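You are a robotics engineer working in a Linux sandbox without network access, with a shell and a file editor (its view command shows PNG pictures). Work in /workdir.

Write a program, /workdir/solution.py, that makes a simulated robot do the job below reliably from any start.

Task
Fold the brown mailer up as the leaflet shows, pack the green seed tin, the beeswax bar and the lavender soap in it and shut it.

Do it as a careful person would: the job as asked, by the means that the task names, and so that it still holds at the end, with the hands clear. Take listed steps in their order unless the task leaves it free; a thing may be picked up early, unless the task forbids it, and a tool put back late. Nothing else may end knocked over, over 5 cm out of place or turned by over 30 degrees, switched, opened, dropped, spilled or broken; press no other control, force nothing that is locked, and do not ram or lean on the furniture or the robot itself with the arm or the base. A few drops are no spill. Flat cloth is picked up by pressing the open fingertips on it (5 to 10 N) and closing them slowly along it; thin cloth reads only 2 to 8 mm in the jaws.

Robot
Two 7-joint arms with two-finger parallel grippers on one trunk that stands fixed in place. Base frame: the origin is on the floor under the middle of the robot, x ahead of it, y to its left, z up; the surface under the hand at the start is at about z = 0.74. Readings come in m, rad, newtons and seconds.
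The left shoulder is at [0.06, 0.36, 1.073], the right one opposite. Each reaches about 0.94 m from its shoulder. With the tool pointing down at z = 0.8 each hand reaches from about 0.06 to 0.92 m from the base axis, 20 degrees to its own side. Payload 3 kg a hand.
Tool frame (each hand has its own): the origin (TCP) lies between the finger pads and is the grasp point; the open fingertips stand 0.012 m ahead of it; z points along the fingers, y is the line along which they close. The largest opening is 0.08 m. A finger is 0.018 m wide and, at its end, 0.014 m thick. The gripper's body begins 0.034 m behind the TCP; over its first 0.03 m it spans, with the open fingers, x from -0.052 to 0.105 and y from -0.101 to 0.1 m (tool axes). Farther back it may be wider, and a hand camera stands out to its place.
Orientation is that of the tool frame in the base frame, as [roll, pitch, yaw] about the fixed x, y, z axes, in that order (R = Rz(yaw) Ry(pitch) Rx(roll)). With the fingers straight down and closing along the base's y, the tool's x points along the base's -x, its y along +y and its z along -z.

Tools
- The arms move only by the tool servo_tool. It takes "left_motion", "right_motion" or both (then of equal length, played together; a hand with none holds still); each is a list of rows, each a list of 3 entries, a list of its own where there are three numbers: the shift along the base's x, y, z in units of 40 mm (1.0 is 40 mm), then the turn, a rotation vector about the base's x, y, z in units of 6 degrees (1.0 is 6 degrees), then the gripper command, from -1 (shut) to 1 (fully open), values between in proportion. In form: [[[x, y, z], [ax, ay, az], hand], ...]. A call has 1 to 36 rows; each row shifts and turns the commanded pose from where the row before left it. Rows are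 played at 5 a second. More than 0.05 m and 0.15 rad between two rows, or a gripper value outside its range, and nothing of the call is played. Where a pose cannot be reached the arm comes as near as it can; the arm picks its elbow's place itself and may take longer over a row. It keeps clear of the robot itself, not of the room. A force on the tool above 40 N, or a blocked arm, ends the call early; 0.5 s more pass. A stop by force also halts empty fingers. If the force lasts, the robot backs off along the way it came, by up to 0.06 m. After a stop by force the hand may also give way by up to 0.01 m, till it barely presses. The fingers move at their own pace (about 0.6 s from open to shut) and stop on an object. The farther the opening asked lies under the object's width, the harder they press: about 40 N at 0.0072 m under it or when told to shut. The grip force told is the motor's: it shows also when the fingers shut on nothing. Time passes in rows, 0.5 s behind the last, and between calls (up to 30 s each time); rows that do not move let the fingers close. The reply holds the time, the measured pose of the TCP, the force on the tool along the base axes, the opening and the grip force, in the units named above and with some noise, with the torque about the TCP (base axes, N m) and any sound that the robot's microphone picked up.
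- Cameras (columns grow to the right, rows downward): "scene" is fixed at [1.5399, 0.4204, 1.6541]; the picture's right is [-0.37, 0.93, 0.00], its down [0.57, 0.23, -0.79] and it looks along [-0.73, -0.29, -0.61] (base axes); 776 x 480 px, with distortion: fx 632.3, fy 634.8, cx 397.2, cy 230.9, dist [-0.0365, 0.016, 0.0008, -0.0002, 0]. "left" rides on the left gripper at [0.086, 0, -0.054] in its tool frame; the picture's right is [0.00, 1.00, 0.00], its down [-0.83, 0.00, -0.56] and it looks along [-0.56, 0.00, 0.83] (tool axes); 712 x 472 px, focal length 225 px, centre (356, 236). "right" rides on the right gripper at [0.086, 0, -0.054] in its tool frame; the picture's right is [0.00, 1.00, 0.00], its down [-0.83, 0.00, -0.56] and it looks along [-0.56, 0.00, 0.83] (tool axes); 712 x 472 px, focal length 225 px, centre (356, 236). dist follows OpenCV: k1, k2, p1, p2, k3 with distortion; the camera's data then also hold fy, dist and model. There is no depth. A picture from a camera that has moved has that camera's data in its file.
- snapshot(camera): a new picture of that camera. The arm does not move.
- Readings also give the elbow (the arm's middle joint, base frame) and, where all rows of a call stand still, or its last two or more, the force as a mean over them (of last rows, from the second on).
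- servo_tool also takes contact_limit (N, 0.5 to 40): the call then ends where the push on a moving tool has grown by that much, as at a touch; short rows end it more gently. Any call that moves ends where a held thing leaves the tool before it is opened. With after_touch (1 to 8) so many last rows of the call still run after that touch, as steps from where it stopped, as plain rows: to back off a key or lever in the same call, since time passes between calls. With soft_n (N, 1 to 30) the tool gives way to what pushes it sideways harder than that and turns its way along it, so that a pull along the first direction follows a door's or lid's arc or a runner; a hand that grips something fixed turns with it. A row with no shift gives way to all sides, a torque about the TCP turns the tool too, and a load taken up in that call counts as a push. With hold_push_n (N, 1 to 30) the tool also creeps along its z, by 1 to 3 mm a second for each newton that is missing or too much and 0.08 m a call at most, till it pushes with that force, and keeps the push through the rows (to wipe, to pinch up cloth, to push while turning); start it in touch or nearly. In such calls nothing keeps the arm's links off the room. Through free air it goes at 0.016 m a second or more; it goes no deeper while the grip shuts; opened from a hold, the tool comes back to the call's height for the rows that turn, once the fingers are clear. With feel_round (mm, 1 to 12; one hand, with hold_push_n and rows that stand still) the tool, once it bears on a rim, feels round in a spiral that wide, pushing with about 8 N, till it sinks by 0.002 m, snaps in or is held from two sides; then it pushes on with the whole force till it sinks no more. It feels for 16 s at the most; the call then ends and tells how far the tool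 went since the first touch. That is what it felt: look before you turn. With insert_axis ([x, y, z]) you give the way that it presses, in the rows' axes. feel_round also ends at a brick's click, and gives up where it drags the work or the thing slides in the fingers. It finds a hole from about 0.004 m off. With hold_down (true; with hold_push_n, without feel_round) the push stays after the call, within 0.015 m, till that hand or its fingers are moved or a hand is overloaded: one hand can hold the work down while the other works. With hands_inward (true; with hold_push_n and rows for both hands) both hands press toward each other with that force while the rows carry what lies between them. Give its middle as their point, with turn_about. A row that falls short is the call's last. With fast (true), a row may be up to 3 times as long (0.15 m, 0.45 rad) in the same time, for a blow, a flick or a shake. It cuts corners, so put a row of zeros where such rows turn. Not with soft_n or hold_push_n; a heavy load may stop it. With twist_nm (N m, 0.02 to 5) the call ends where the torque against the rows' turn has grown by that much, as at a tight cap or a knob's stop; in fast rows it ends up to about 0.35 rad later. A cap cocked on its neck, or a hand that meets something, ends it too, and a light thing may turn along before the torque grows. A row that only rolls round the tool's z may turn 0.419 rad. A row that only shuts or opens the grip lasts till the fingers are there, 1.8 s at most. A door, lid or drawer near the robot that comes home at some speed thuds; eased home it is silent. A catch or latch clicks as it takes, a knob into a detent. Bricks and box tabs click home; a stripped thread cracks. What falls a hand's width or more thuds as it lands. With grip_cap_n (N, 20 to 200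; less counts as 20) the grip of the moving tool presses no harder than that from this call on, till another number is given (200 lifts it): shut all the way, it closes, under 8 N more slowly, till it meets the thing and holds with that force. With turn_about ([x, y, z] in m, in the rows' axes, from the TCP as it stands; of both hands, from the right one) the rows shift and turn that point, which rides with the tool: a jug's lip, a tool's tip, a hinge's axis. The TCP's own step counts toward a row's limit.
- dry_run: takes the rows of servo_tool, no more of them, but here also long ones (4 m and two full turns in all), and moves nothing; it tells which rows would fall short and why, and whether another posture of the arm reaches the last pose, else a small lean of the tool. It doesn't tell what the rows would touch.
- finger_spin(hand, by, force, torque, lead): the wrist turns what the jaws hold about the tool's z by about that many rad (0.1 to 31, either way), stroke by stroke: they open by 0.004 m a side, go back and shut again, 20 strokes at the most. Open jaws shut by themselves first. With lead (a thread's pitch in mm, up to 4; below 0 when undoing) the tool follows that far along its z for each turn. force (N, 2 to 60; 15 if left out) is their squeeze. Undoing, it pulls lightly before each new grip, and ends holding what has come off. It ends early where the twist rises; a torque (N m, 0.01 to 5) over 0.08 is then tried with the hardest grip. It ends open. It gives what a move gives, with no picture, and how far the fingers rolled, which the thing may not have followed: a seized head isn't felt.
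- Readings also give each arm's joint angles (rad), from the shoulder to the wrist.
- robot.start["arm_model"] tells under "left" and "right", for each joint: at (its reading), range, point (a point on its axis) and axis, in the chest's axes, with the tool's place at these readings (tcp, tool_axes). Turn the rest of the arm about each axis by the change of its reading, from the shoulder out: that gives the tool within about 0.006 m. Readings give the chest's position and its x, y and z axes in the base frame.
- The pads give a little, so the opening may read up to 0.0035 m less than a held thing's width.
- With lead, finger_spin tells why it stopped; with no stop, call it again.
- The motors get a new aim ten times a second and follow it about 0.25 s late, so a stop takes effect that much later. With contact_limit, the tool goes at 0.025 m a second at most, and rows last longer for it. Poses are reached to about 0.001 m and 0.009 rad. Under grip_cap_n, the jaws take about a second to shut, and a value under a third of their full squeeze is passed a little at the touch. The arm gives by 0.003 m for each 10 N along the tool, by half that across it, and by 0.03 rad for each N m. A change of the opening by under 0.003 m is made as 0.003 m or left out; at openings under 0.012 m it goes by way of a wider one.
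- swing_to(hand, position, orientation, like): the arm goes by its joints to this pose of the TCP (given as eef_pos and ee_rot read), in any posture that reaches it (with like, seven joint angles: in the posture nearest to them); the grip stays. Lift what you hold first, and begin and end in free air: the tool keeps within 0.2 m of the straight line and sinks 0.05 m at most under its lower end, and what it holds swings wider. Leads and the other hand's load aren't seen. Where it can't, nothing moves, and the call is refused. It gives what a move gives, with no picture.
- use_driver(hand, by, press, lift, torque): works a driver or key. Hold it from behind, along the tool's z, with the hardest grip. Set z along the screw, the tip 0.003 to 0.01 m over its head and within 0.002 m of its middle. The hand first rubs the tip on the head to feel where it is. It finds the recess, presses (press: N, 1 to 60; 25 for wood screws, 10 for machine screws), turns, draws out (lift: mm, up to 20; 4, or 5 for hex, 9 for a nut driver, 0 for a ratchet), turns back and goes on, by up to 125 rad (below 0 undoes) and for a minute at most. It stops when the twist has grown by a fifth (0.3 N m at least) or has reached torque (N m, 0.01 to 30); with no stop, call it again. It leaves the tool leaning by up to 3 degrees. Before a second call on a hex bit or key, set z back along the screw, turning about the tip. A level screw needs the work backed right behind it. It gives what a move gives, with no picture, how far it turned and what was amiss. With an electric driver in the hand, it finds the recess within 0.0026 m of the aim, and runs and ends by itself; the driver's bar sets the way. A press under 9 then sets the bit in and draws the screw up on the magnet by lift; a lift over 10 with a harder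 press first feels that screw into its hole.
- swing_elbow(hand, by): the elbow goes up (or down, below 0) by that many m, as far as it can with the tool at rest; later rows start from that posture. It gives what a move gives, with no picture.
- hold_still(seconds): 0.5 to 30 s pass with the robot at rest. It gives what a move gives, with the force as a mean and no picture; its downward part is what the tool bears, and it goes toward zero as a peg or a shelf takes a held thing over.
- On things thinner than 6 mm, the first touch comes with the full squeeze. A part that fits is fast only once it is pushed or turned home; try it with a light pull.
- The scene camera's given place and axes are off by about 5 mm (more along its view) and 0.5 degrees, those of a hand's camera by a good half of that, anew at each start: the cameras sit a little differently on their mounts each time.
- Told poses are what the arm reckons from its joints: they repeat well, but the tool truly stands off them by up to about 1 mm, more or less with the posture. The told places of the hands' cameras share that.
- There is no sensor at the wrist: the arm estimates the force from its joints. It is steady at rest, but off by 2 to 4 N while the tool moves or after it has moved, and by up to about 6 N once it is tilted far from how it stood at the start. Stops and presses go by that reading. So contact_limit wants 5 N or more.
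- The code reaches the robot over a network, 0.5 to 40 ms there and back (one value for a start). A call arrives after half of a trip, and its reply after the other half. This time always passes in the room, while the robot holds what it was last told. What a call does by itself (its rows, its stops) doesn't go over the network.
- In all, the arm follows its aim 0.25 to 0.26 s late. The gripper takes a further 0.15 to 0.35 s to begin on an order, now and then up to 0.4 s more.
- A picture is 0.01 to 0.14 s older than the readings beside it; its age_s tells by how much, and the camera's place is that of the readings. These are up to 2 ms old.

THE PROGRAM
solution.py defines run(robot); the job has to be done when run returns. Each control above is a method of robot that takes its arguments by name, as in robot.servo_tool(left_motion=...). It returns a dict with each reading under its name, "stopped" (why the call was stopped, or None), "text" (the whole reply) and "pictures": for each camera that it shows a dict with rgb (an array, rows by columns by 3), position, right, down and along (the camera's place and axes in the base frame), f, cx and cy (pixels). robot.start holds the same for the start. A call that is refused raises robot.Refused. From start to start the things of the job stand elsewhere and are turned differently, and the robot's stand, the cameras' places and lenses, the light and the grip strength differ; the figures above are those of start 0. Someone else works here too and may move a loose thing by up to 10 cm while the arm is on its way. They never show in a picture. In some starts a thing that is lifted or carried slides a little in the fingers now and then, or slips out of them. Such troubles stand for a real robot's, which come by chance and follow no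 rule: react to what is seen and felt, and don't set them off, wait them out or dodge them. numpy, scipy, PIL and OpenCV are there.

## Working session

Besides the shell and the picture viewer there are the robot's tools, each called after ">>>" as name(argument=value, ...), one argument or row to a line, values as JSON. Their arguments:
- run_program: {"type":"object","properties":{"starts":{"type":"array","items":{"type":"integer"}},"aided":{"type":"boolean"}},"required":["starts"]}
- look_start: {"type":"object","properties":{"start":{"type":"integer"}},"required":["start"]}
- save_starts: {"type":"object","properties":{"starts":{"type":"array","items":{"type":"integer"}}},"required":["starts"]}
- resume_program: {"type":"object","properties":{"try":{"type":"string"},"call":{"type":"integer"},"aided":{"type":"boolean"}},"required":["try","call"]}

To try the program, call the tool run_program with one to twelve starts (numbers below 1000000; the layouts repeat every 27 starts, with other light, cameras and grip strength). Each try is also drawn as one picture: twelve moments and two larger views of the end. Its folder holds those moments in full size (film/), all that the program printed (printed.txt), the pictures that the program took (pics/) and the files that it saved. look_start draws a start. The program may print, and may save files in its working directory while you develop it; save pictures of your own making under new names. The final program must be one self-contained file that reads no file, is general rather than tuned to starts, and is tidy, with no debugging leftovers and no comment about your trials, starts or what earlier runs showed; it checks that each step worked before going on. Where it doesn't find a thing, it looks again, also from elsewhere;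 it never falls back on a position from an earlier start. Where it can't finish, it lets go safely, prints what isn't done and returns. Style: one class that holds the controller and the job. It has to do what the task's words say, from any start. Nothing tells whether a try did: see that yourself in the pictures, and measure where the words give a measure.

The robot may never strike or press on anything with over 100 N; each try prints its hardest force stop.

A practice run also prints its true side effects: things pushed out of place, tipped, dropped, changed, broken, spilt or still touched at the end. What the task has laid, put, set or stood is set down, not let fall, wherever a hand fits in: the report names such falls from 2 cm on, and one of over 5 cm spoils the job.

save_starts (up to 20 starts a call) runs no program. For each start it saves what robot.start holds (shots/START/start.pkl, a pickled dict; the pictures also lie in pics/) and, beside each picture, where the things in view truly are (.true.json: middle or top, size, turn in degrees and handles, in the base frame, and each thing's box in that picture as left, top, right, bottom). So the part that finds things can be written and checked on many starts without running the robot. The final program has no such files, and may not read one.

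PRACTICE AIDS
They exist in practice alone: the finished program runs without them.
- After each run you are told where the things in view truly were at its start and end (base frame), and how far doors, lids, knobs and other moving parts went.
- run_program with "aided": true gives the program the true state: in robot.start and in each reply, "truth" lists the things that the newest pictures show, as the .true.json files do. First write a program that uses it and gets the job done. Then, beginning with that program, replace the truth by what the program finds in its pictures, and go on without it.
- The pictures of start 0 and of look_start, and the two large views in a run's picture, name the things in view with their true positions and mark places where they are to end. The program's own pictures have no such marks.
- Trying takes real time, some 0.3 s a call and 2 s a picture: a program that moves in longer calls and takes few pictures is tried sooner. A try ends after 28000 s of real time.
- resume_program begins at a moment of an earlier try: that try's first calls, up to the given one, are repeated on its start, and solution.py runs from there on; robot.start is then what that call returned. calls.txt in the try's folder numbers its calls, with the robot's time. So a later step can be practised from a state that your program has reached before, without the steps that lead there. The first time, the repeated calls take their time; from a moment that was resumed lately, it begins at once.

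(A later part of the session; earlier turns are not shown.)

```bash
        self.still_held(hand, self.work(hand, over, raised(low, 20), step=15))
        self.work(hand, low, step=5, contact_limit=8)
        self.grip(hand, width + 7)
        self.held = None
        self.goods[name] = self.world((np.array([rest, 0, 3.0]), axes))[0], self.yaw + 90
        self.packed.append(name)
        self.work(hand, raised(low, 15), step=5)
        if side:
            start, end = (release - side * (width / 2 + 22), rest - side * (width / 2 + 12))
            self.work(hand, (np.array([start, 1, 32]), axes), step=10)
            self.grip(hand, 0)
            self.work(hand, *[(np.array([x, 1, 17]), axes) for x in (start, end, end - side * 8)], step=5)
        self.work(hand, (np.array([0, -4, 70]), axes), (np.array([0, -35, 150]), axes), step=20)
        self.check_packed(hand)

E
cat > f_fold.py <<'E'
    # ------------------------------------------------------------------ poses about the mailer

    @staticmethod
    def finger_extent(axes, normal):
        """How far the shut fingertips reach from their middle along a direction."""
        return 9.6 * abs(normal @ axes[:, 0]) + 12 * abs(normal @ axes[:, 1])

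    @staticmethod
    def on_wall(side, angle, radius, lean, x=0.0, camera=None, extent=8.0):
        """Fingertips against the outside of the front (-1) or back (1) wall, at a radius from its crease."""
        y = 51.5 + radius * cos(angle) + 1.5 * sin(angle) + extent * cos(lean)
        z = 1.5 + radius * sin(angle) - 1.5 * cos(angle) - extent * sin(lean)
        return np.array([x, side * y, z]), down(90 * side if camera is None else camera, lean * side), 0

    def on_ear(self, side, wall, wall_angle, angle, radius, height, axes):
        """Fingertips against the outside of an ear of the front (-1) or back (1) wall."""
        up = np.array([0, wall * cos(wall_angle), sin(wall_angle)])
        inward = np.array([0, -wall * sin(wall_angle), cos(wall_angle)])
        out = np.array([side, 0, 0])
        normal = out * sin(angle) - inward * cos(angle)
        touch = (side * 90, wall * 51.5, 1.5) + up * height + radius * (out * cos(angle) + inward * sin(angle))
        return touch + normal * (1.5 + self.finger_extent(axes, normal)), axes, 0

    @staticmethod
    def tilted(side, tilt, pose):
        """A pose carried along as one side of the mailer is raised about the opposite edge of its floor."""
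        spin, edge = turn(y=-side * tilt), np.array([-side * 93, 0, 0])
        return (edge + spin @ (pose[0] - edge), spin @ pose[1], *pose[2:])

    def on_flap(self, side, outer, bend, radius, lean, deeper=0.0, tilt=0.0, y=0.0, gap=0.0, out=0.0):
        """The back of a finger against a side flap's inner wall, which is bent against its outer wall."""
        x, z = (93.3, 1.5) + sum(length * np.array([cos(angle), sin(angle)]) for length, angle in (
            (58, outer), (6.9, outer + bend / 2), (radius, outer + bend), (1.5, outer + bend - 90)))
        axes = down(-90, 0, side * lean)
        touch = self.tilted(side, tilt, (np.array([side * x, y, z]), axes))[0]
        return touch + deeper * axes[:, 2] + (12 + gap / 2) * np.array([side * cos(lean), 0, -sin(lean)]) + (side * out, 0, 0), axes, gap

    @staticmethod
    def astride(side, x, z, gap, lean=0.0):
        """The jaws astride a side wall, with the outer finger's pad at x and z."""
        return np.array([side * (x - gap / 2 * cos(lean)), 0, z + gap / 2 * sin(lean)]), down(-90, 0, side * lean)

    @staticmethod
    def on_lid(angle, height):
        """A point up the lid, which stands at an angle, and the ways up it and out of its inside."""
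        up = np.array([0, -sin(angle - 1.5), cos(angle - 1.5)])
        return (0, 53, 59.5) + height * up, up, np.array([0, -up[2], up[1]])

    def on_wing(self, side, angle, height, radius, lid, swivel, out=0.0):
        """A corner of the fingertips against the outside of a wing."""
        point, _, forward = self.on_lid(lid, height)
        outward = np.array([side, 0, 0])
        normal = outward * sin(angle) - forward * cos(angle)
        axes = turn(z=side * swivel) @ down(90 - 90 * side, 0, 42 * side)
        corner = axes @ (np.tanh(4 * normal @ axes) * (9.6, 12, 0))
        touch = point + outward * (82 + out) + radius * (outward * cos(angle) + forward * sin(angle))
        return touch + corner + normal * (1.5 + self.finger_extent(axes, normal) - normal @ corner), axes, 0

    def on_tuck(self, lid, angle, radius, lean, off=0.0, deeper=0.0):
        """An edge of the fingertips on the outside of the tuck flap."""
        _, along, inward = self.on_lid(lid + angle, 0)
        axes = down(-90, -lean)
        touch = self.on_lid(lid, 99.6)[0] + radius * along - (1.5 + off) * inward + (0, deeper, 0)
        return touch + axes @ (-9 * np.tanh(8 * inward @ axes[:, 0]), 0, 0.6), axes, 0

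    def round_tuck(self, lid, angle, radius=30):
        """The jaws on both faces of the tuck flap, from its free edge."""
        along = self.on_lid(lid + angle, 0)[1]
        return self.on_lid(lid, 99.6)[0] + radius * along + (-40, 0, 0), down(180, 1.5 - lid - angle)

    def round_front(self, x, camera, lean=0.0, height=38.0):
        """The jaws on both faces of the front wall, from above."""
        angle = np.clip(self.angle("front"), 78, 92)
        return np.array([x, -51.5 - (height + 5) / np.tan(np.radians(angle)), height]), down(camera, angle - 90, lean)

    # ------------------------------------------------------------------ holding and moving the mailer

    def take_hold(self, hand, pose, *then):
        """Close the jaws on card at the pose that a function gives, after a close look."""
        def back(distance):
            tip, axes = pose()
            return tip - distance * axes[:, 2], axes, 36

        self.come(hand, back(70), pose(), *then)
        self.look()
        self.work(hand, back(35))
        if self.work(hand, pose(), step=8, contact_limit=7):
            raise RuntimeError("the fingers came down on the card")
        self.grip(hand, 0)
        if not 1.2 < self.opening(hand) < 14:
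            raise RuntimeError("the jaws missed the card")

    def hold_front(self, hand):
        side = SIDE[hand]
        self.take_hold(hand, lambda: self.round_front(-56 * side, 90 + 90 * side, -30 * side))

    def hold_side(self, hand):
        self.take_hold(hand, lambda: (np.array([-90.0 * SIDE[hand], -22, 42]), down(-90, -45)))

    def settle(self, poses, outline, yaw):
        """Carry the mailer by its front wall to where these poses can be taken, unless they can be here."""
        yaw = self.yaw if abs(wrap(self.yaw - yaw - 5)) < 18 else yaw
        place, yaw = self.station(poses, outline, yaw, self.centre)
        if np.linalg.norm(place - self.centre) < 13 and yaw == self.yaw:
            return
        self.park(*HANDS)
        by = wrap(yaw - self.yaw)
        options = []
        for hand, camera in itertools.product(HANDS, (0, 180)):
            tip, axes = self.round_front(0, camera)
            way = [((place - self.centre) * t @ turn(z=self.yaw) + turn(z=by * t) @ tip + 7 * UP, turn(z=by * t) @ axes)
                   for t in np.linspace(0, 1, 7)]
            cost = self.posture(hand, [self.world(pose) for pose in way])[0]
            room = min(self.hand_room(*self.world(pose)) for pose in way)
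            options.append((cost + 8 * max(0, 15 - room), hand, camera, way))
        _, hand, camera, way = min(options, key=lambda option: option[0])
        self.take_hold(hand, lambda: self.round_front(0, camera), *way)
        tip, axes = self.aim[hand]
        by, start = wrap(yaw - self.yaw), self.centre
        way = [(start + (place - start) * t + turn(z=by * t) @ (tip - start), turn(z=by * t) @ axes) for t in np.linspace(0, 1, 7)]
        stop = self.go(hand, *[raised(pose, 7) for pose in way], way[-1], step=14, sweep=4)
        if stop:
            raise RuntimeError(stop)
        self.state[:3] = *place[:2], self.yaw + by
        self.let_go(hand)
        self.park(hand)
        self.look()

    # ------------------------------------------------------------------ laying the blank out

    def plan_work(self):
        """Choose where the blank is to lie. Returns the cells that have to be free of goods."""
        circle = [(233 * cos(angle), 37 + 233 * sin(angle), 0) for angle in range(0, 360, 15)]
        poses = {"right": [(PIVOT, down(-90, -8)), self.on_wall(-1, 1, 68, 3, 30), self.on_wall(-1, 1, 66, 0, 30, 0),
                           self.on_wall(-1, 55, 45, 22, 30), self.on_wall(-1, 135, 45, 24, 30)],
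                 "left": [(np.array([-25, 12, 6]), down(90, 22)), self.on_wall(1, 8, 215, 42)]}
        self.work_place = place, yaw = self.station(poses, circle, 0, np.array([560, self.centre[1], 0]), GOODS)
        sides = self.station(self.roll_poses(1), FLAPS, -90, place, GOODS)[0]
        pivot = place + turn(z=yaw) @ PIVOT
        drag = pivot - self.world((PIVOT, np.eye(3)))[0]
        free = np.any([self.footprint(drag * t) for t in np.linspace(0, 1, 5)], 0)
        free |= self.stencil([self.oblong(110, 420, 210)], place, yaw)
        return free | (np.linalg.norm(GRID - pivot[:2], axis=2) < 233) | (np.linalg.norm(GRID - sides[:2], axis=2) < 222)

    def lay_out(self):
        """Pin the blank with one fingertip, drag it to its place and push it round the pin with the other hand."""
        place, yaw = self.work_place
        goal = place + turn(z=yaw) @ PIVOT
        axes = down(-90, -8)
        for _ in range(10):
            pivot = self.world((PIVOT, axes))[0]
            drag, by = goal - pivot, wrap(yaw - self.yaw)
            if np.linalg.norm(drag) < 12 and abs(by) < 5:
                break
            if np.linalg.norm(self.aim["right"][0] - pivot) > 14:
                if self.aim["right"][0][2] < 15:
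                    self.lift_off("right", 50)
                self.park("left")
                self.travel("right", (pivot + 70 * UP, axes, 0), (pivot, axes), (goal, axes))
                self.look()
                self.go("right", (self.world((PIVOT, axes))[0] + 6 * UP, axes), step=15)
                self.press("right", 7)
            elif np.linalg.norm(drag) >= 12:
                self.go("right", (self.aim["right"][0] + drag * (1.1, 1.1, 0), axes), step=6, hold_push_n=7, hold_down=True)
                self.state[:2] += drag[:2]
                self.look()
            else:
                self.push_round(by)
        if self.aim["right"][0][2] < 15:
            self.lift_off("right", 50)
        self.park(*HANDS)
        self.look()

    def push_round(self, by):
        """One stroke of the left fingertips on an edge of the blank, round the pin of the right ones."""
        sense = np.sign(by)
        pin = self.pose("right")[0] * (1, 1, 0)
        edges = (((195, -46.5), (0, -1)), ((-195, 46.5), (0, 1)), ((81, 224), (1, 0)), ((-72, -108.7), (0, -1)), ((-137, -74), (-1, 0)))
        options = []
        for (point, normal), camera in itertools.product(edges, (45, 90, 135)):
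            point, normal = (np.array([sense * x, y, 0]) @ turn(z=-self.yaw) for x, y in (point, normal))
            arm = self.centre + point - pin
            if np.cross(normal, arm)[2] * sense < 100:
                continue
            axes, way = down(camera), []
            for angle in np.linspace(0, by, int(abs(by) / 8) + 2):
                spin = turn(z=angle)
                tip = pin + spin @ (arm + normal * self.finger_extent(axes, spin @ normal)) + 1.2 * UP
                beside = abs(wrap(bearing(tip - pin) - camera)) < 75 and -25 < wrap(bearing(tip - pin) - 20) < 150
                if not beside or self.spare_reach("left", tip, axes) < 15 or self.hand_room(tip, axes) < 8:
                    break
                way.append((tip, axes, 0))
                reached = angle
            if len(way) > 1:
                options.append((abs(reached), way, normal))
        if not options:
            raise RuntimeError("no edge of the blank is in reach")
        angle, way, normal = max(options, key=lambda option: option[0])
        start, end = ((pose[0] + 10 * turn(z=turned) @ normal, *pose[1:]) for pose, turned in ((way[0], 0), (way[-1], sense * angle)))
        self.travel("left", raised(start, 50), start, *way[::3])
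        self.go("left", raised(start, 10), raised(start, 4), start, *way, end, raised(end, 20), raised(end, 90), step=12)
        self.state[:3] = *(pin + turn(z=sense * angle) @ (self.centre - pin))[:2], self.yaw + sense * angle
        self.look()

    # ------------------------------------------------------------------ front and back walls

    def pin(self, hand, x, y, axes, force, *then):
        """Come over a point of the mailer, look, and press it on the table."""
        low = np.array([x, y, 11.0]), axes, 0
        self.come(hand, raised(low, 80), low, *then)
        self.look()
        self.work(hand, raised(low, 40), low, step=15)
        self.press(hand, 8)
        if force > 8:
            self.press(hand, force)

    def fold_front(self):
        """Rub the front wall's edge up off the table, then get under it and bend it well past upright."""
        self.pin("left", -25, 12, down(90, 22), 19)

        def rub(angle, radius=53.5):
            return self.on_wall(-1, angle, radius, -1, 30, 0, 12)

        def bend(angle, radius=45, lean=24):
            return self.on_wall(-1, angle, radius, lean, 30, extent=10)

        if self.angle("front") < 6:
            self.come("right", raised(rub(0.5, 66), 60), rub(0.5), rub(28))
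            self.look()
            self.work("right", raised(rub(0.5, 66), 10), rub(0.5, 66), step=12)
            self.work("right", rub(0.5), rub(0.5), *map(rub, (4, 8, 15, 22, 28)), step=2.5)
            self.wait(3)
            self.work("right", rub(20, 57), rub(10, 70), raised(rub(10, 70), 40), step=6)
            self.expect({"front": 10})
        start = max(2, self.angle("front") - 20)
        way = [bend(*values) for values in ((2, 53.5, 3), (8, 53.5, 5), (16, 53.5, 8), (25, 52, 14), (35, 48, 20), (55, 45, 22),
                                            (75,), (90,), (105,), (120,), (130,), (138,)) if values[0] >= start]
        outside = bend(start, 70, 3)
        self.come("right", raised(outside, 50), outside, *way[::3])
        self.work("right", raised(outside, 8), outside, step=12)
        self.work("right", *way, step=4.5)
        self.wait(6)
        self.work("right", *map(bend, (120, 100, 80, 60)), bend(60, 90), step=10)
        self.expect({"front": 80})
        self.lift_off("left", 70)
        self.park(*HANDS)
        self.look("front")

    def crease_back(self):
        """The lid is too limp to lift the back wall by, so hold that flat and swing the floor up instead."""
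        def swung(angle, lean):
            return np.array([60, 51.5 - 103 * cos(angle) + 34 * sin(lean), 1.5 + 103 * sin(angle) + 34 * cos(lean)]), down(0, lean)

        way = [swung(*values) for values in ((10, -4), (20, -2), (35, 0), (50, 2), (65, 3), (80, 4), (90, 5), (96, 6))]
        presser = np.array([-65.0, 84, 6]), down(90, 22)
        self.settle({"right": [swung(0, -4), way[-1]], "left": [presser]}, BLANK, 0)
        self.pin("left", *presser[0][:2], presser[1], 18)
        self.take_hold("right", lambda: swung(0, -4), *way[1::2])
        stop = self.work("right", *way, step=8)
        if not stop:
            self.wait(10)
            stop = self.work("right", *way[-3:2:-1], step=8)
        if stop:
            raise RuntimeError(stop)
        self.lift_off("left", 30)
        self.work("left", (np.array([-65, 130, 70]), presser[1]), (np.array([-65, 300, 90]), presser[1]))
        self.work("right", *way[2::-1], swung(0, -4), step=8)
        self.let_go("right", 40)
        self.expect({"front": 52, "back": 45})
        self.park(*HANDS)
        self.look("front", "back")

    def fold_walls(self):
        """Bend the back wall and then the front wall so far over that they spring back to upright."""
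        def back(angle, radius=47, lean=42):
            return self.on_wall(1, angle, radius, lean)

        def front(angle, radius=47, lean=42):
            return self.on_wall(-1, angle, radius, lean)

        leaning = down(-90, -22)
        holder = np.array([-10.0, -22, 14]), leaning
        outside = front(32, 70, 22)
        self.settle({"right": [(np.array([-10, -22, 3]), down(-90)), outside, front(90), front(150, 47, 35)],
                     "left": [back(8, 215), back(160, 47, 26)]}, BLANK, 0)
        self.pin("right", -10, -22, down(-90), 8, holder, outside, front(90), front(150))
        self.press("right", 19, holder)
        under = [back(8, 215), back(10, 150), back(15, 110), back(25, 75)]
        self.come("left", raised(under[0], 160), *under, back(90), back(160, 47, 26))
        self.work("left", *under)
        self.work("left", back(40, 55), *map(back, (55, 70, 85, 100, 115, 130, 138, 144, 150)), step=6)
        self.wait(2)
        self.lift_off("right", 14)
        self.work("right", (np.array([-10, -55, 70]), leaning), (np.array([0, -105, 75]), leaning), outside, step=12)
        self.work("left", back(148, 47, 34), back(152, 47, 30), back(156, 47, 28), back(160, 47, 26), step=3, sweep=2.5)
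        self.wait(12)
        self.work("left", back(148, 47, 34), back(134), step=6)
        self.work("right", front(42, 55, 26), front(60, 47, 34), *map(front, (75, 90, 110, 125, 135)),
                  front(143, 47, 40), front(149, 47, 37), front(154, 47, 35), step=5, sweep=3)
        self.wait(12)
        ease = ((130,), (110,), (90,), (70, 50, 34), (45, 65, 25))
        self.move([self.world(back(*values)) for values in ease], [self.world(front(*values)) for values in ease], step=10)
        self.move([self.world(back(30, 110, 35)), self.world(back(40, 200, 25))], [self.world(front(60, 110, 15))])
        self.expect({"front": 86, "back": 85, "lid": -17})
        self.expect({(ear, side): -11 for ear in ("front ear", "back ear") for side in (1, -1)})
        self.park(*HANDS)
        self.look("front", "back", "lid")

    # ------------------------------------------------------------------ ears and side walls

    def fold_ears(self, side):
        """Hold the front wall with one hand and bend both ears of a side in with the other."""
        hand = "right" if side > 0 else "left"

        def back(angle, radius, height, swivel, lean_y, lean_x, wall):
            return self.on_ear(side, 1, wall, angle, radius, height, down(-90 + side * swivel, lean_y, side * lean_x))

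        def front(angle, radius, height, lean_y, lean_x):
            return self.on_ear(side, -1, 87, angle, radius, height, down(-90, lean_y, side * lean_x))

        def beside(x, y, z, axes=down(-90 + side * 20, -2, 25 * side)):
            return np.array([side * x, y, z]), axes, 0

        behind = [beside(175, 30, 100), beside(160, 60, 30), beside(158, 81, 16), beside(135, 81, 15)]
        backs = [back(*values) for values in (
            (15, 43, 14, 20, 0, 25, 85), (30, 41, 14, 15, 2, 25, 88), (45, 40, 14, 5, 0, 25, 88), (60, 39, 14, 0, -8, 25, 88),
            (75, 38, 15, 0, -13, 23, 88), (90, 36, 16, 0, -14, 20, 88), (120, 33, 18, 0, -14, 10, 83),
            (140, 31, 21, 0, -14, 5, 76), (155, 31, 23, 0, -12, 2, 70), (165, 31, 25, 0, -10, 0, 66))]
        fronts = [front(*values) for values in (
            (-28, 38, 24, -3, 18), (0, 36, 24, -3, 18), (30, 35, 24, -3, 20), (60, 34, 24, -3, 22), (90, 34, 24, -3, 22),
            (120, 33, 24, 0, 16), (140, 33, 26, 0, 12), (155, 33, 28, 2, 10), (165, 33, 29, 3, 8))]
        poses = self.roll_poses(side)
        poses[hand] += [behind[2], backs[-1], fronts[0]]
        self.settle(poses, FLAPS, -90)
        self.hold_front(OTHER[hand])
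        self.come(hand, *behind, *backs[::3], *fronts[::4])
        self.look()
        if self.angle(("back ear", side)) < 80:
            self.work(hand, *behind[1:], step=12)
            self.work(hand, *backs, step=7)
            self.wait(10)
            self.work(hand, *backs[7:4:-1], beside(120, 8, 25, down(-90, -14, 20 * side)), beside(135, -20, 75, fronts[0][1]), step=9)
            self.expect({("back ear", side): 97, "back": 69})
        if self.angle(("front ear", side)) < 80:
            self.work(hand, raised(fronts[0], 50), fronts[0], step=15)
            self.work(hand, *fronts[1:], step=7)
            self.wait(10)
            self.work(hand, *fronts[6:3:-1], beside(120, -22, 30, fronts[4][1]), beside(135, -30, 100, fronts[4][1]), step=9)
            self.expect({("front ear", side): 98})
        self.let_go(OTHER[hand])
        self.park(*HANDS)
        self.look(("back ear", side), ("front ear", side), "back")

    def right_back_wall(self, hand):
        """Bending the ears has pushed the back wall out: pull it upright again by one of them."""
        side = -SIDE[hand]
        crease = np.array([0, 51.5, 1.5])

        def on_ear(wall):
            spin = turn(x=wall - 69)
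            return crease + spin @ (side * 86, -9.5, 40.5), spin @ down(-90, 8)

        wall = self.angle("back")
        self.come(hand, (*raised(on_ear(wall), 55), 28), on_ear(wall), on_ear(97))
        self.work(hand, on_ear(wall), step=10)
        self.grip(hand, 0, 20)
        self.work(hand, *map(on_ear, np.linspace(wall, 97, 4)), step=4, sweep=4)
        self.wait(8)
        self.grip(hand, 24)
        self.shift(hand, back=45, step=12)
        self.expect({"back": 85, ("back ear", side): 91})

    def roll_poses(self, side):
        hand = "right" if side > 0 else "left"
        return {hand: [self.on_flap(side, 0, 0, 56.4, 25, 10, 10, -22, out=15), self.astride(side, 96, 10, 20)],
                OTHER[hand]: [self.round_front(-56 * side, 90 + 90 * side, -30 * side)]}

    def roll_side(self, side):
        """Stand a side flap up, roll it over the ears and press its tab into the slot in the floor."""
        hand = "right" if side > 0 else "left"
        holder = OTHER[hand]
        self.settle(self.roll_poses(side), FLAPS, -90)
        self.hold_front(holder)
        if self.angle("back") < 82:
            self.right_back_wall(hand)

        def flap(*values, **named):
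            return self.on_flap(side, *values, **named)

        under = flap(0, 0, 56.4, 25, 10, 10, -22, out=15)
        if self.angle(("outer", side)) < 25:
            self.come(hand, raised(under, 70), under, flap(60, 40, 44, 18), self.astride(side, 96, 10, 20))
            self.look()
            hold = self.local(self.aim[holder][0]), turn(z=-self.yaw) @ self.aim[holder][1]
            self.move(**{hand: [self.world(under)], holder: [self.world(self.tilted(side, 10, hold))]}, step=12, sweep=2)
            lift = ((0, 0, 10, 10), (10, 2, 11, 7), (20, 8, 11, 3), (30, 15, 11, 0), (42, 24, 11, 0))
            self.move(**{hand: [self.world(flap(outer, bend, 56.4, 25, deeper, tilt, -22)) for outer, bend, deeper, tilt in lift],
                         holder: [self.world(self.tilted(side, values[3], hold)) for values in lift]}, step=6, sweep=1.2)
            over = ((52, 33, 22, -18), (62, 42, 18, -12), (75, 52, 12, -6), (88, 65, 6, 0), (92, 80, 3, 0))
            self.work(hand, *[flap(outer, bend, 44, lean, y=y) for outer, bend, lean, y in over], step=8)
            self.wait(5)
            self.work(hand, flap(75, 62, 44, 10), flap(60, 52, 44, 12), flap(45, 45, 44, 12), flap(45, 45, 44, 12, out=25), step=12)
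        else:
            self.come(hand, raised(flap(35, 45, 44, 12, out=35), 80), self.astride(side, 96, 10, 20))
            self.work(hand, flap(35, 45, 44, 12, out=35), step=12)
        self.work(hand, flap(45, 45, 44, 12, out=25, gap=54), step=12)
        self.grip(hand, 54)
        self.work(hand, *[flap(outer, bend, 46, 12, gap=54) for outer, bend in ((50, 50), (62, 55), (78, 65), (88, 78))], step=8)
        self.work(hand, self.astride(side, 103, 50, 54, 12), self.astride(side, 96.5, 48, 54, 12), step=4)
        for x, z, gap, lean in ((96.5, 38, 52, 6), (96.5, 30, 42, 0), (96.5, 24, 32, 0), (96, 21, 22, 0), (96, 21, 15, 0)):
            self.insist(hand, self.astride(side, x, z, gap, lean), step=4)
            self.grip(hand, gap)
        self.insist(hand, self.astride(side, 95.5, 21, 10), step=4)
        self.grip(hand, 0, 20)
        self.insist(hand, self.astride(side, 95.5, 7, 10), step=1.5)
        self.grip(hand, 24)
        upright = down(-90)
        self.work(hand, (np.array([side * 90, 0, 30]), upright), (np.array([side * 88, 0, 85]), upright), step=10)
        self.grip(hand, 0)
        self.work(hand, (np.array([side * 88, 0, 65]), upright), step=10)
        self.work(hand, (np.array([side * 88, 0, 55]), upright), step=1.5)
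        self.work(hand, (np.array([side * 88, 0, 100]), upright), step=12)
        self.expect({("outer", side): 90, ("top", side): 90, ("inner", side): 90, "front": 88, "back": 88,
                     ("front ear", side): 90, ("back ear", side): 90})
        self.let_go(holder)
        self.park(*HANDS)
        self.look(("outer", side))

    def insist(self, hand, pose, **options):
        """Go to a pose about the mailer, also where the card slides in the jaws on the way."""
        for _ in range(4):
            if not self.work(hand, pose, **options):
                return

    # ------------------------------------------------------------------ the lid

    def fold_wing(self, side):
        """Hold the far side wall and bend a wing round until it springs back to just inside square."""
        hand = "right" if side > 0 else "left"
        lid = self.angle("lid")

        def wing(*values, **named):
            return self.on_wing(side, *values, **named)

        start = min(-25, self.angle(("wing", side)) - 25)
        behind = [wing(start, 48, 38, lid, 0, out=45), wing(start, 48, 38, lid, 0)]
        way = [wing(*values) for values in (
            (10, 48, 38, lid + 4, 0), (30, 45, 37, lid + 10, -5), (55, 40, 35, lid + 12, -20), (90, 34, 33, -10, -45),
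            (120, 30, 32, -20, -62), (140, 30, 32, -27, -72), (150, 30, 32, -31, -78), (154, 30, 32, -33, -79))]
        self.settle({hand: [behind[0], way[3], way[-1]], OTHER[hand]: [(np.array([-90 * side, -22, 42]), down(-90, -45))]}, BOX, -90)
        self.hold_side(OTHER[hand])
        self.come(hand, (np.array([side * 200, -20, 140]), behind[0][1], 0), *behind, *way[1::2])
        self.look()
        self.work(hand, behind[0])
        self.work(hand, behind[1], *way, step=8)
        self.wait(10)
        clear = wing(75, 34, 38, -20, -45)
        self.work(hand, way[5], way[4], wing(90, 34, 33, -20, -45), clear, step=10)
        self.work(hand, (clear[0] + (side * 60, -60, 30), clear[1]))
        self.expect({("wing", side): 96})
        self.let_go(OTHER[hand], 32)
        self.park(*HANDS)
        self.look(("wing", side), "lid")

    def fold_tuck(self):
        """Take the tuck flap by its faces and turn it forward."""
        way = [self.round_tuck(*values) for values in ((-28, 25), (-30, 50), (-30, 75), (-30, 90), (-30, 100))]
        self.hold_side("right")
        self.take_hold("left", lambda: self.round_tuck(self.angle("lid"), self.angle("tuck")), *way[::2])
        self.work("left", *way, step=8, sweep=4.5)
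        self.wait(8)
        self.work("left", self.round_tuck(-28, 80), self.round_tuck(-26, 60), step=8, sweep=4.5)
        self.let_go("left")
        self.expect({"tuck": 53})
        self.let_go("right", 32)
        self.park(*HANDS)
        self.look("tuck", "lid")

    def shut(self):
        """Bring the lid down with one hand, steady it with the other while the flap is tucked in, and press it home."""
        def stop(z, y=64.5):
            return np.array([0, y, z]), down(90, 2), 0

        def on_top(z):
            return np.array([0, -37, z]), down(-90, -25), 0

        self.settle({"right": [self.on_tuck(-17, 53, 30, 0, 50), self.on_tuck(52, 118, 30, 30), on_top(60)],
                     "left": [stop(11), stop(130, 100)]}, BOX, 0)
        lid, tuck = self.angle("lid"), self.angle("tuck")
        sweep = [self.on_tuck(*values) for values in ((lid, tuck, 34, 0), (lid + 8, tuck + 9, 34, 0), (4, 70, 34, 0), (20, 76, 34, 0),
                                                      (35, 78, 34, 0), (45, 78, 34, 10), (50, 78, 32, 15))]
        self.come("right", raised(self.on_tuck(lid, tuck, 30, 0, 15), 40), *sweep[::2], self.on_tuck(52, 118, 30, 30), on_top(60))
        self.work("right", self.on_tuck(lid, tuck, 30, 0, 15))
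        self.work("right", *sweep, step=8)
        self.expect({"lid": 45, "tuck": 78})
        self.come("left", stop(130, 120), stop(11))
        self.look()
        self.work("left", stop(90, 78), step=20)
        self.work("left", stop(44, 78), stop(44), stop(34), step=5)
        lag = 0.0
        for values, z in (((52, 95, 30, 25), 34), ((52, 110, 30, 30), 34), ((52, 118, 30, 30), 34), ((52, 118, 30, 30), 34),
                          ((57, 117, 28, 30), 29.5), ((62, 115, 26, 30), 25), ((66, 113, 25, 30), 21.5), ((69, 111, 24, 30), 19)):
            self.move([self.world(stop(z))], [self.world(self.on_tuck(*values, deeper=lag))], step=4)
            give = {hand: self.local(self.pose(hand)[0]) - self.local(self.aim[hand][0]) for hand in HANDS}
            lag = give["left"][1] - give["right"][1]
        toward = turn(z=self.yaw)[:, 1]
        self.shift("right", -18 * toward, step=4)
        self.shift("right", -22 * toward + 40 * UP, step=10)
        self.work("left", stop(11), step=3)
        self.work("right", on_top(110))
        self.work("right", on_top(85), step=8)
        self.work("right", on_top(60), step=2.5)
        self.work("left", stop(11, 72), stop(100, 85), step=20)
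        self.wait(5)
        self.work("right", on_top(75), step=3)
        self.work("right", on_top(120))
        self.expect({"lid": 91, "tuck": 92})
        self.park(*HANDS)
        self.look("lid")

    # ------------------------------------------------------------------ the job

    def steps(self):
        """The job in the leaflet's order: what each step is, how it is done and how to tell that it is."""
        def laid_out():
            return abs(wrap(self.yaw - self.work_place[1])) < 9 and np.linalg.norm(self.centre - self.work_place[0]) < 25

        def within(low, high, *creases):
            return lambda: all(low < self.angle(crease) < high for crease in creases)

        yield "laying the blank out", self.lay_out, laid_out
        yield "raising the front wall", self.fold_front, within(68, 100, "front")
        yield "creasing the back wall", self.crease_back, within(28, 100, "back")
        yield "standing both walls up", self.fold_walls, within(79, 100, "front", "back")
        for side in (1, -1):
            yield "folding the ears in", lambda: self.fold_ears(side), within(84, 125, ("front ear", side), ("back ear", side))
        for side in (-1, 1):
            yield "locking a side wall", lambda: self.roll_side(side), within(82, 98, ("outer", side))
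        for side in (1, -1):
            yield "folding a wing", lambda: self.fold_wing(side), within(90, 115, ("wing", side))
        yield "folding the tuck flap", self.fold_tuck, within(35, 90, "tuck")
        for name in PLACES:
            yield "packing the " + name, lambda: self.pack(name), lambda: name in self.packed
        yield "shutting the lid", self.shut, within(86, 100, "lid")

E
python3 - <<'E'
p='/workdir/src/a_head.py'; s=open(p).read()
s=s.replace('''# The orthophoto''','''# In the order of packing: the side of the mailer, and the x at which each is let go and comes to rest.
PLACES = {"lavender soap": (-1, -30, -47.5), "green seed tin": (1, 30, 46), "beeswax bar": (0, -1.5, -1.5)}

# The point about which the flat blank needs least room to turn.
PIVOT = np.array([0.0, 37.0, 3.0])

# Outlines that have to stay clear: with all flaps out, with the side flaps out, and of the finished box.
BOX = [(x, y, z) for x in (-96, 0, 96) for y, z in ((-55, 0), (55, 0), (125, 200))]
FLAPS = BOX + [(x, y, 0) for x in (-217, -150, 150, 217) for y in (-50, 0, 50)]
BLANK = FLAPS + [(x, y, 0) for x in (-135, -70, 0, 70, 135) for y in (-109, 120, 190, 260)]

# The orthophoto''')
open(p,'w').write(s)
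p='/workdir/src/b_core.py'; s=open(p).read()
s=s.replace("        self.held = None\n        self.leaflet","        self.held = self.work_place = None\n        self.leaflet")
open(p,'w').write(s)
E
cd /workdir && ./build.sh && python3 -c "import job" && cat runs/050_start14/log.txt | cut -c1-140 | tail -22
```

```text
42 [76.8 -0.6 41.7] F[-2.9 -2.   0.5] 90.5 98.7 34.5 88.5 87.7 c[-0. -1.] 0.0422 0.7
32 [81.2 -1.  35.5] F[-3.  -2.1  0.9] 90.4 98.7 49.2 88.5 87.7 c[ 1. -1.] 0.0325 1.0
22 [85.2 -1.  33.1] F[-3.6 -3.1  1.5] 89.0 97.9 62.6 88.6 87.7 c[-0. -1.] 0.0232 3.5
15 [88.8 -1.1 33.9] F[-5.  -1.   3.4] 88.9 80.1 88.4 88.6 87.7 c[ 1. -1.] 0.0173 7.5
pinch [91.8 -0.8 33.9] F[-2.9 -1.7  4.1] 89.9 71.3 108.8 88.6 87.7 c[ 1. -1.] 0.0093 18.4
16 [91.4 -0.6 33.9] F[-0.1 -5.9 14.7] 89.9 71.5 108.6 88.6 87.7 c[-0. -1.] 0.0093 18.4
  SOUND 47 heard: click
13 [91.3 -0.6 32.7] F[ 0.9 -8.4 19.3] 90.0 80.3 100.1 88.6 87.7 c[-0. -1.] 0.0095 18.7
10 [91.1 -0.1 32.1] F[ 0.9 -8.4 23.9] 90.0 81.1 99.3 89.0 87.7 c[0. 0.] 0.0095 18.0
7 [90.9  0.5 29.8] F[ 1.5 -7.8 23.5] 90.1 82.8 97.6 89.1 87.7 c[0. 0.] 0.0095 18.8
open [91.1  0.4 29.7] F[-0.9 -1.6  1.6] 89.5 83.1 96.1 89.2 88.7 c[0. 0.] 0.0245 0.0
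    free [0.606, 0.062, 0.743] -89.0 1 bw=89.2 fw=88.8 lbe=89.4 lfe=89.4 liw=85.1 low=89.5 lwt=94.2 lid=-17.1 rbe=89.5 rfe=89.4 riw=96.1 rlw
60 [87.4 -0.2 72.4] F[ 3.6 -6.5 22.5] 90.4 94.1 85.2 89.3 88.0 c[-1.  0.] 0.0 17.3
57 [87.3 -0.1 72.3] F[ 5.1 -8.8 28.7] 90.5 94.1 85.1 89.3 88.0 c[-1.  0.] 0.0 17.5
54 [87.2 -0.  72.3] F[  6.7 -11.2  34.9] 90.5 94.2 85.1 89.3 87.9 c[-1.  0.] 0.0 17.2
  stopped: 58 stopped in row 2 (right hand): the force on the tool passed its limit at 42 N ; the commanded pose is now the measured one
     [0.605, 0.062, 0.742] -89.0 0 bw=89.4 fw=88.0 lbe=89.4 lfe=89.4 liw=85.1 low=89.5 lwt=94.1 lid=-17.1 rbe=91.1 rfe=91.1 riw=85.4 rlw=-0.
51 [87.3  1.6 72.9] F[ 3.  -1.2  3.2] 90.5 93.9 85.4 89.4 88.0 c[-0. -1.] 0.0021 0.2
  short 59 right [ 1.6642  0.3866 11.9   ] []
48 [87.6  1.7 72.5] F[ 3.6 -6.  26.6] 90.5 94.0 85.2 89.4 88.0 c[-0. -1.] 0.0006 0.9
     ['stopped', 'text', 'clock', 'chest position', 'chest axes', 'stops so far', 'truth', 'pictures'] ['stops so far: 1, the hardest at 42 
up [ 87.6  -1.1 100.7] F[ 0.4 -0.5 -1. ] 89.5 94.0 85.3 89.4 88.7 c[0. 0.] 0.0 0.1
```

```bash
cd /workdir && cat build.sh && wc -l src/*.py && cat src/a_head.py
```

```text
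#!/bin/bash
cd /workdir; cat src/[a-z]_*.py > job.py
  136 src/a_head.py
  305 src/b_core.py
  217 src/c_see.py
  158 src/e_goods.py
  545 src/f_fold.py
 1361 total
"""Fold a roll-end mailer from its flat blank, pack three goods in it and shut it.

Lengths are in mm and angles in degrees. World points use the base's x and y, with z counted from the
table. Mailer points lie about the middle of its floor: x along the creases of the front and back
walls, y toward the lid. A pose is the place of the fingertips, the tool's axes and, if given, the
opening of the jaws.
"""
import itertools

import cv2
import numpy as np
from scipy.optimize import least_squares
from scipy.spatial.transform import Rotation

HANDS = ("left", "right")
OTHER = {"left": "right", "right": "left"}
SIDE = {"left": 1, "right": -1}
TABLE = 740.0
TIP = 12.6
UP = np.array([0.0, 0.0, 1.0])

# The arms: modified Denavit-Hartenberg rows, the sense of each reading, and where they stand.
LINKS = ((0, 0, 0), (0, 0, -90), (0, 316, 90), (82.5, 0, 90), (-82.5, 384, -90), (0, 0, 90), (88, 0, 90))
SENSE = {"left": np.array([-1, 1, -1, -1, -1, -1, -1]), "right": np.array([1, 1, 1, -1, 1, -1, 1])}
SHOULDER = {"left": np.array([60, 360, 1073 - TABLE]), "right": np.array([60, -360, 1073 - TABLE])}
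WRIST = 207 + TIP

# The leaflet's width, depth and height, and the height reckoned for anything else in the way.
LEAFLET = (420, 153, 265)
CLUTTER = 130

# Length, width and height of the goods, and which chroma differs from the table's, by how much.
GOODS = {
    "green seed tin": ((61, 43, 17), 0, -0.24),
    "lavender soap": ((62, 40, 18), 1, -0.27),
    "beeswax bar": ((66, 34, 17), 1, 0.27),
}

# In the order of packing: the side of the mailer, and the x at which each is let go and comes to rest.
PLACES = {"lavender soap": (-1, -30, -47.5), "green seed tin": (1, 30, 46), "beeswax bar": (0, -1.5, -1.5)}

# The point about which the flat blank needs least room to turn.
PIVOT = np.array([0.0, 37.0, 3.0])

# Outlines that have to stay clear: with all flaps out, with the side flaps out, and of the finished box.
BOX = [(x, y, z) for x in (-96, 0, 96) for y, z in ((-55, 0), (55, 0), (125, 200))]
FLAPS = BOX + [(x, y, 0) for x in (-217, -150, 150, 217) for y in (-50, 0, 50)]
BLANK = FLAPS + [(x, y, 0) for x in (-135, -70, 0, 70, 135) for y in (-109, 120, 190, 260)]

# The orthophoto of the table: its cell size and the world place of every cell.
CELL = 4.0
GRID = np.stack(np.meshgrid(np.arange(100, 1150, CELL), np.arange(-650, 850, CELL), indexing="ij"), -1)


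def sin(degrees):
    return np.sin(np.radians(degrees))


def cos(degrees):
    return np.cos(np.radians(degrees))


def wrap(degrees):
    return (degrees + 180) % 360 - 180


def bearing(vector):
    return np.degrees(np.arctan2(vector[1], vector[0]))


def turn(x=0.0, y=0.0, z=0.0):
    """The matrix of a rotation vector."""
    return cv2.Rodrigues(np.radians([x, y, z], dtype=float))[0]


def turn_between(start, end):
    """The rotation vector that takes one set of axes to another."""
    return Rotation.from_matrix(end @ start.T).as_rotvec(degrees=True)


def down(camera, lean_y=0.0, lean_x=0.0):
    """Tool axes with the fingers down, the camera toward a bearing and the wrist leaning to +y and +x."""
    c, s = cos(camera), sin(camera)
    return turn(y=lean_x) @ turn(x=-lean_y) @ np.array([[c, s, 0], [s, -c, 0], [0, 0, -1.0]])


def raised(pose, height):
    return (pose[0] + height * UP, *pose[1:])


def rim_points(outline, spacing):
    """Points along an outline in the middle of the card, the way it runs there and the edge that each is on."""
    corners = np.c_[outline, np.full(len(outline), 1.5)]
    points, ways, edges = [], [], []
    for edge, (start, end) in enumerate(zip(corners, np.roll(corners, -1, 0))):
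        length = np.linalg.norm(end - start)
        count = int(length / spacing) + 1
        points += [start + (end - start) * (i + 0.5) / count for i in range(count)]
        ways += [(end - start) / length] * count
        edges += [edge] * count
    return np.array(points), np.array(ways), np.array(edges)


def cut_panels():
    """The blank's panels, parents first: name -> (parent, point on the crease, way out of it, outline)."""
    def across(half):
        return half + [(-x, y) for x, y in half[::-1]]

    def along(half):
        return half + [(x, -y) for x, y in half[::-1]]

    panels = {
        "floor": (None, None, None, across([(93.3, -51.5), (93.3, 51.5)])),
        "front": ("floor", (0, -51.5), (0, -1), across([(90, -51.5), (90, -108.7)])),
        "back": ("floor", (0, 51.5), (0, 1), across([(90, 51.5), (90, 109.5)])),
        "lid": ("back", (0, 109.5), (0, 1), across([(82, 109.5), (82, 209.1)])),
        "tuck": ("lid", (0, 209.1), (0, 1), across([(81, 209.1), (81, 235), (74, 252), (58, 260.5)])),
    }
    ear = [(90, 54.2), (133, 54.2), (137, 58.2), (137, 90.8), (112, 104.9), (90, 106.5)]
    wing = [(82, 112.5), (90, 114), (98, 117), (106, 123), (114, 131), (123, 143), (130.5, 155), (130.5, 187), (82, 202)]
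    for side in (1, -1):
        for name, parent, outline in (
                ("front ear", "front", [(x, -y) for x, y in ear]),
                ("back ear", "back", ear),
                ("outer", "floor", along([(93.3, 52.7), (151.3, 52.7)])),
                ("top", ("outer", side), along([(151.3, 48.5), (158.2, 48.5)])),
                ("inner", ("top", side), along([(158.2, 48.5), (214.6, 45.6)])),
                ("wing", "lid", wing)):
            outline = [(side * x, y) for x, y in outline]
            panels[name, side] = (parent, (outline[0][0], 0), (side, 0), outline)
    return panels


PANELS = cut_panels()
CREASES = list(PANELS)[1:]
```

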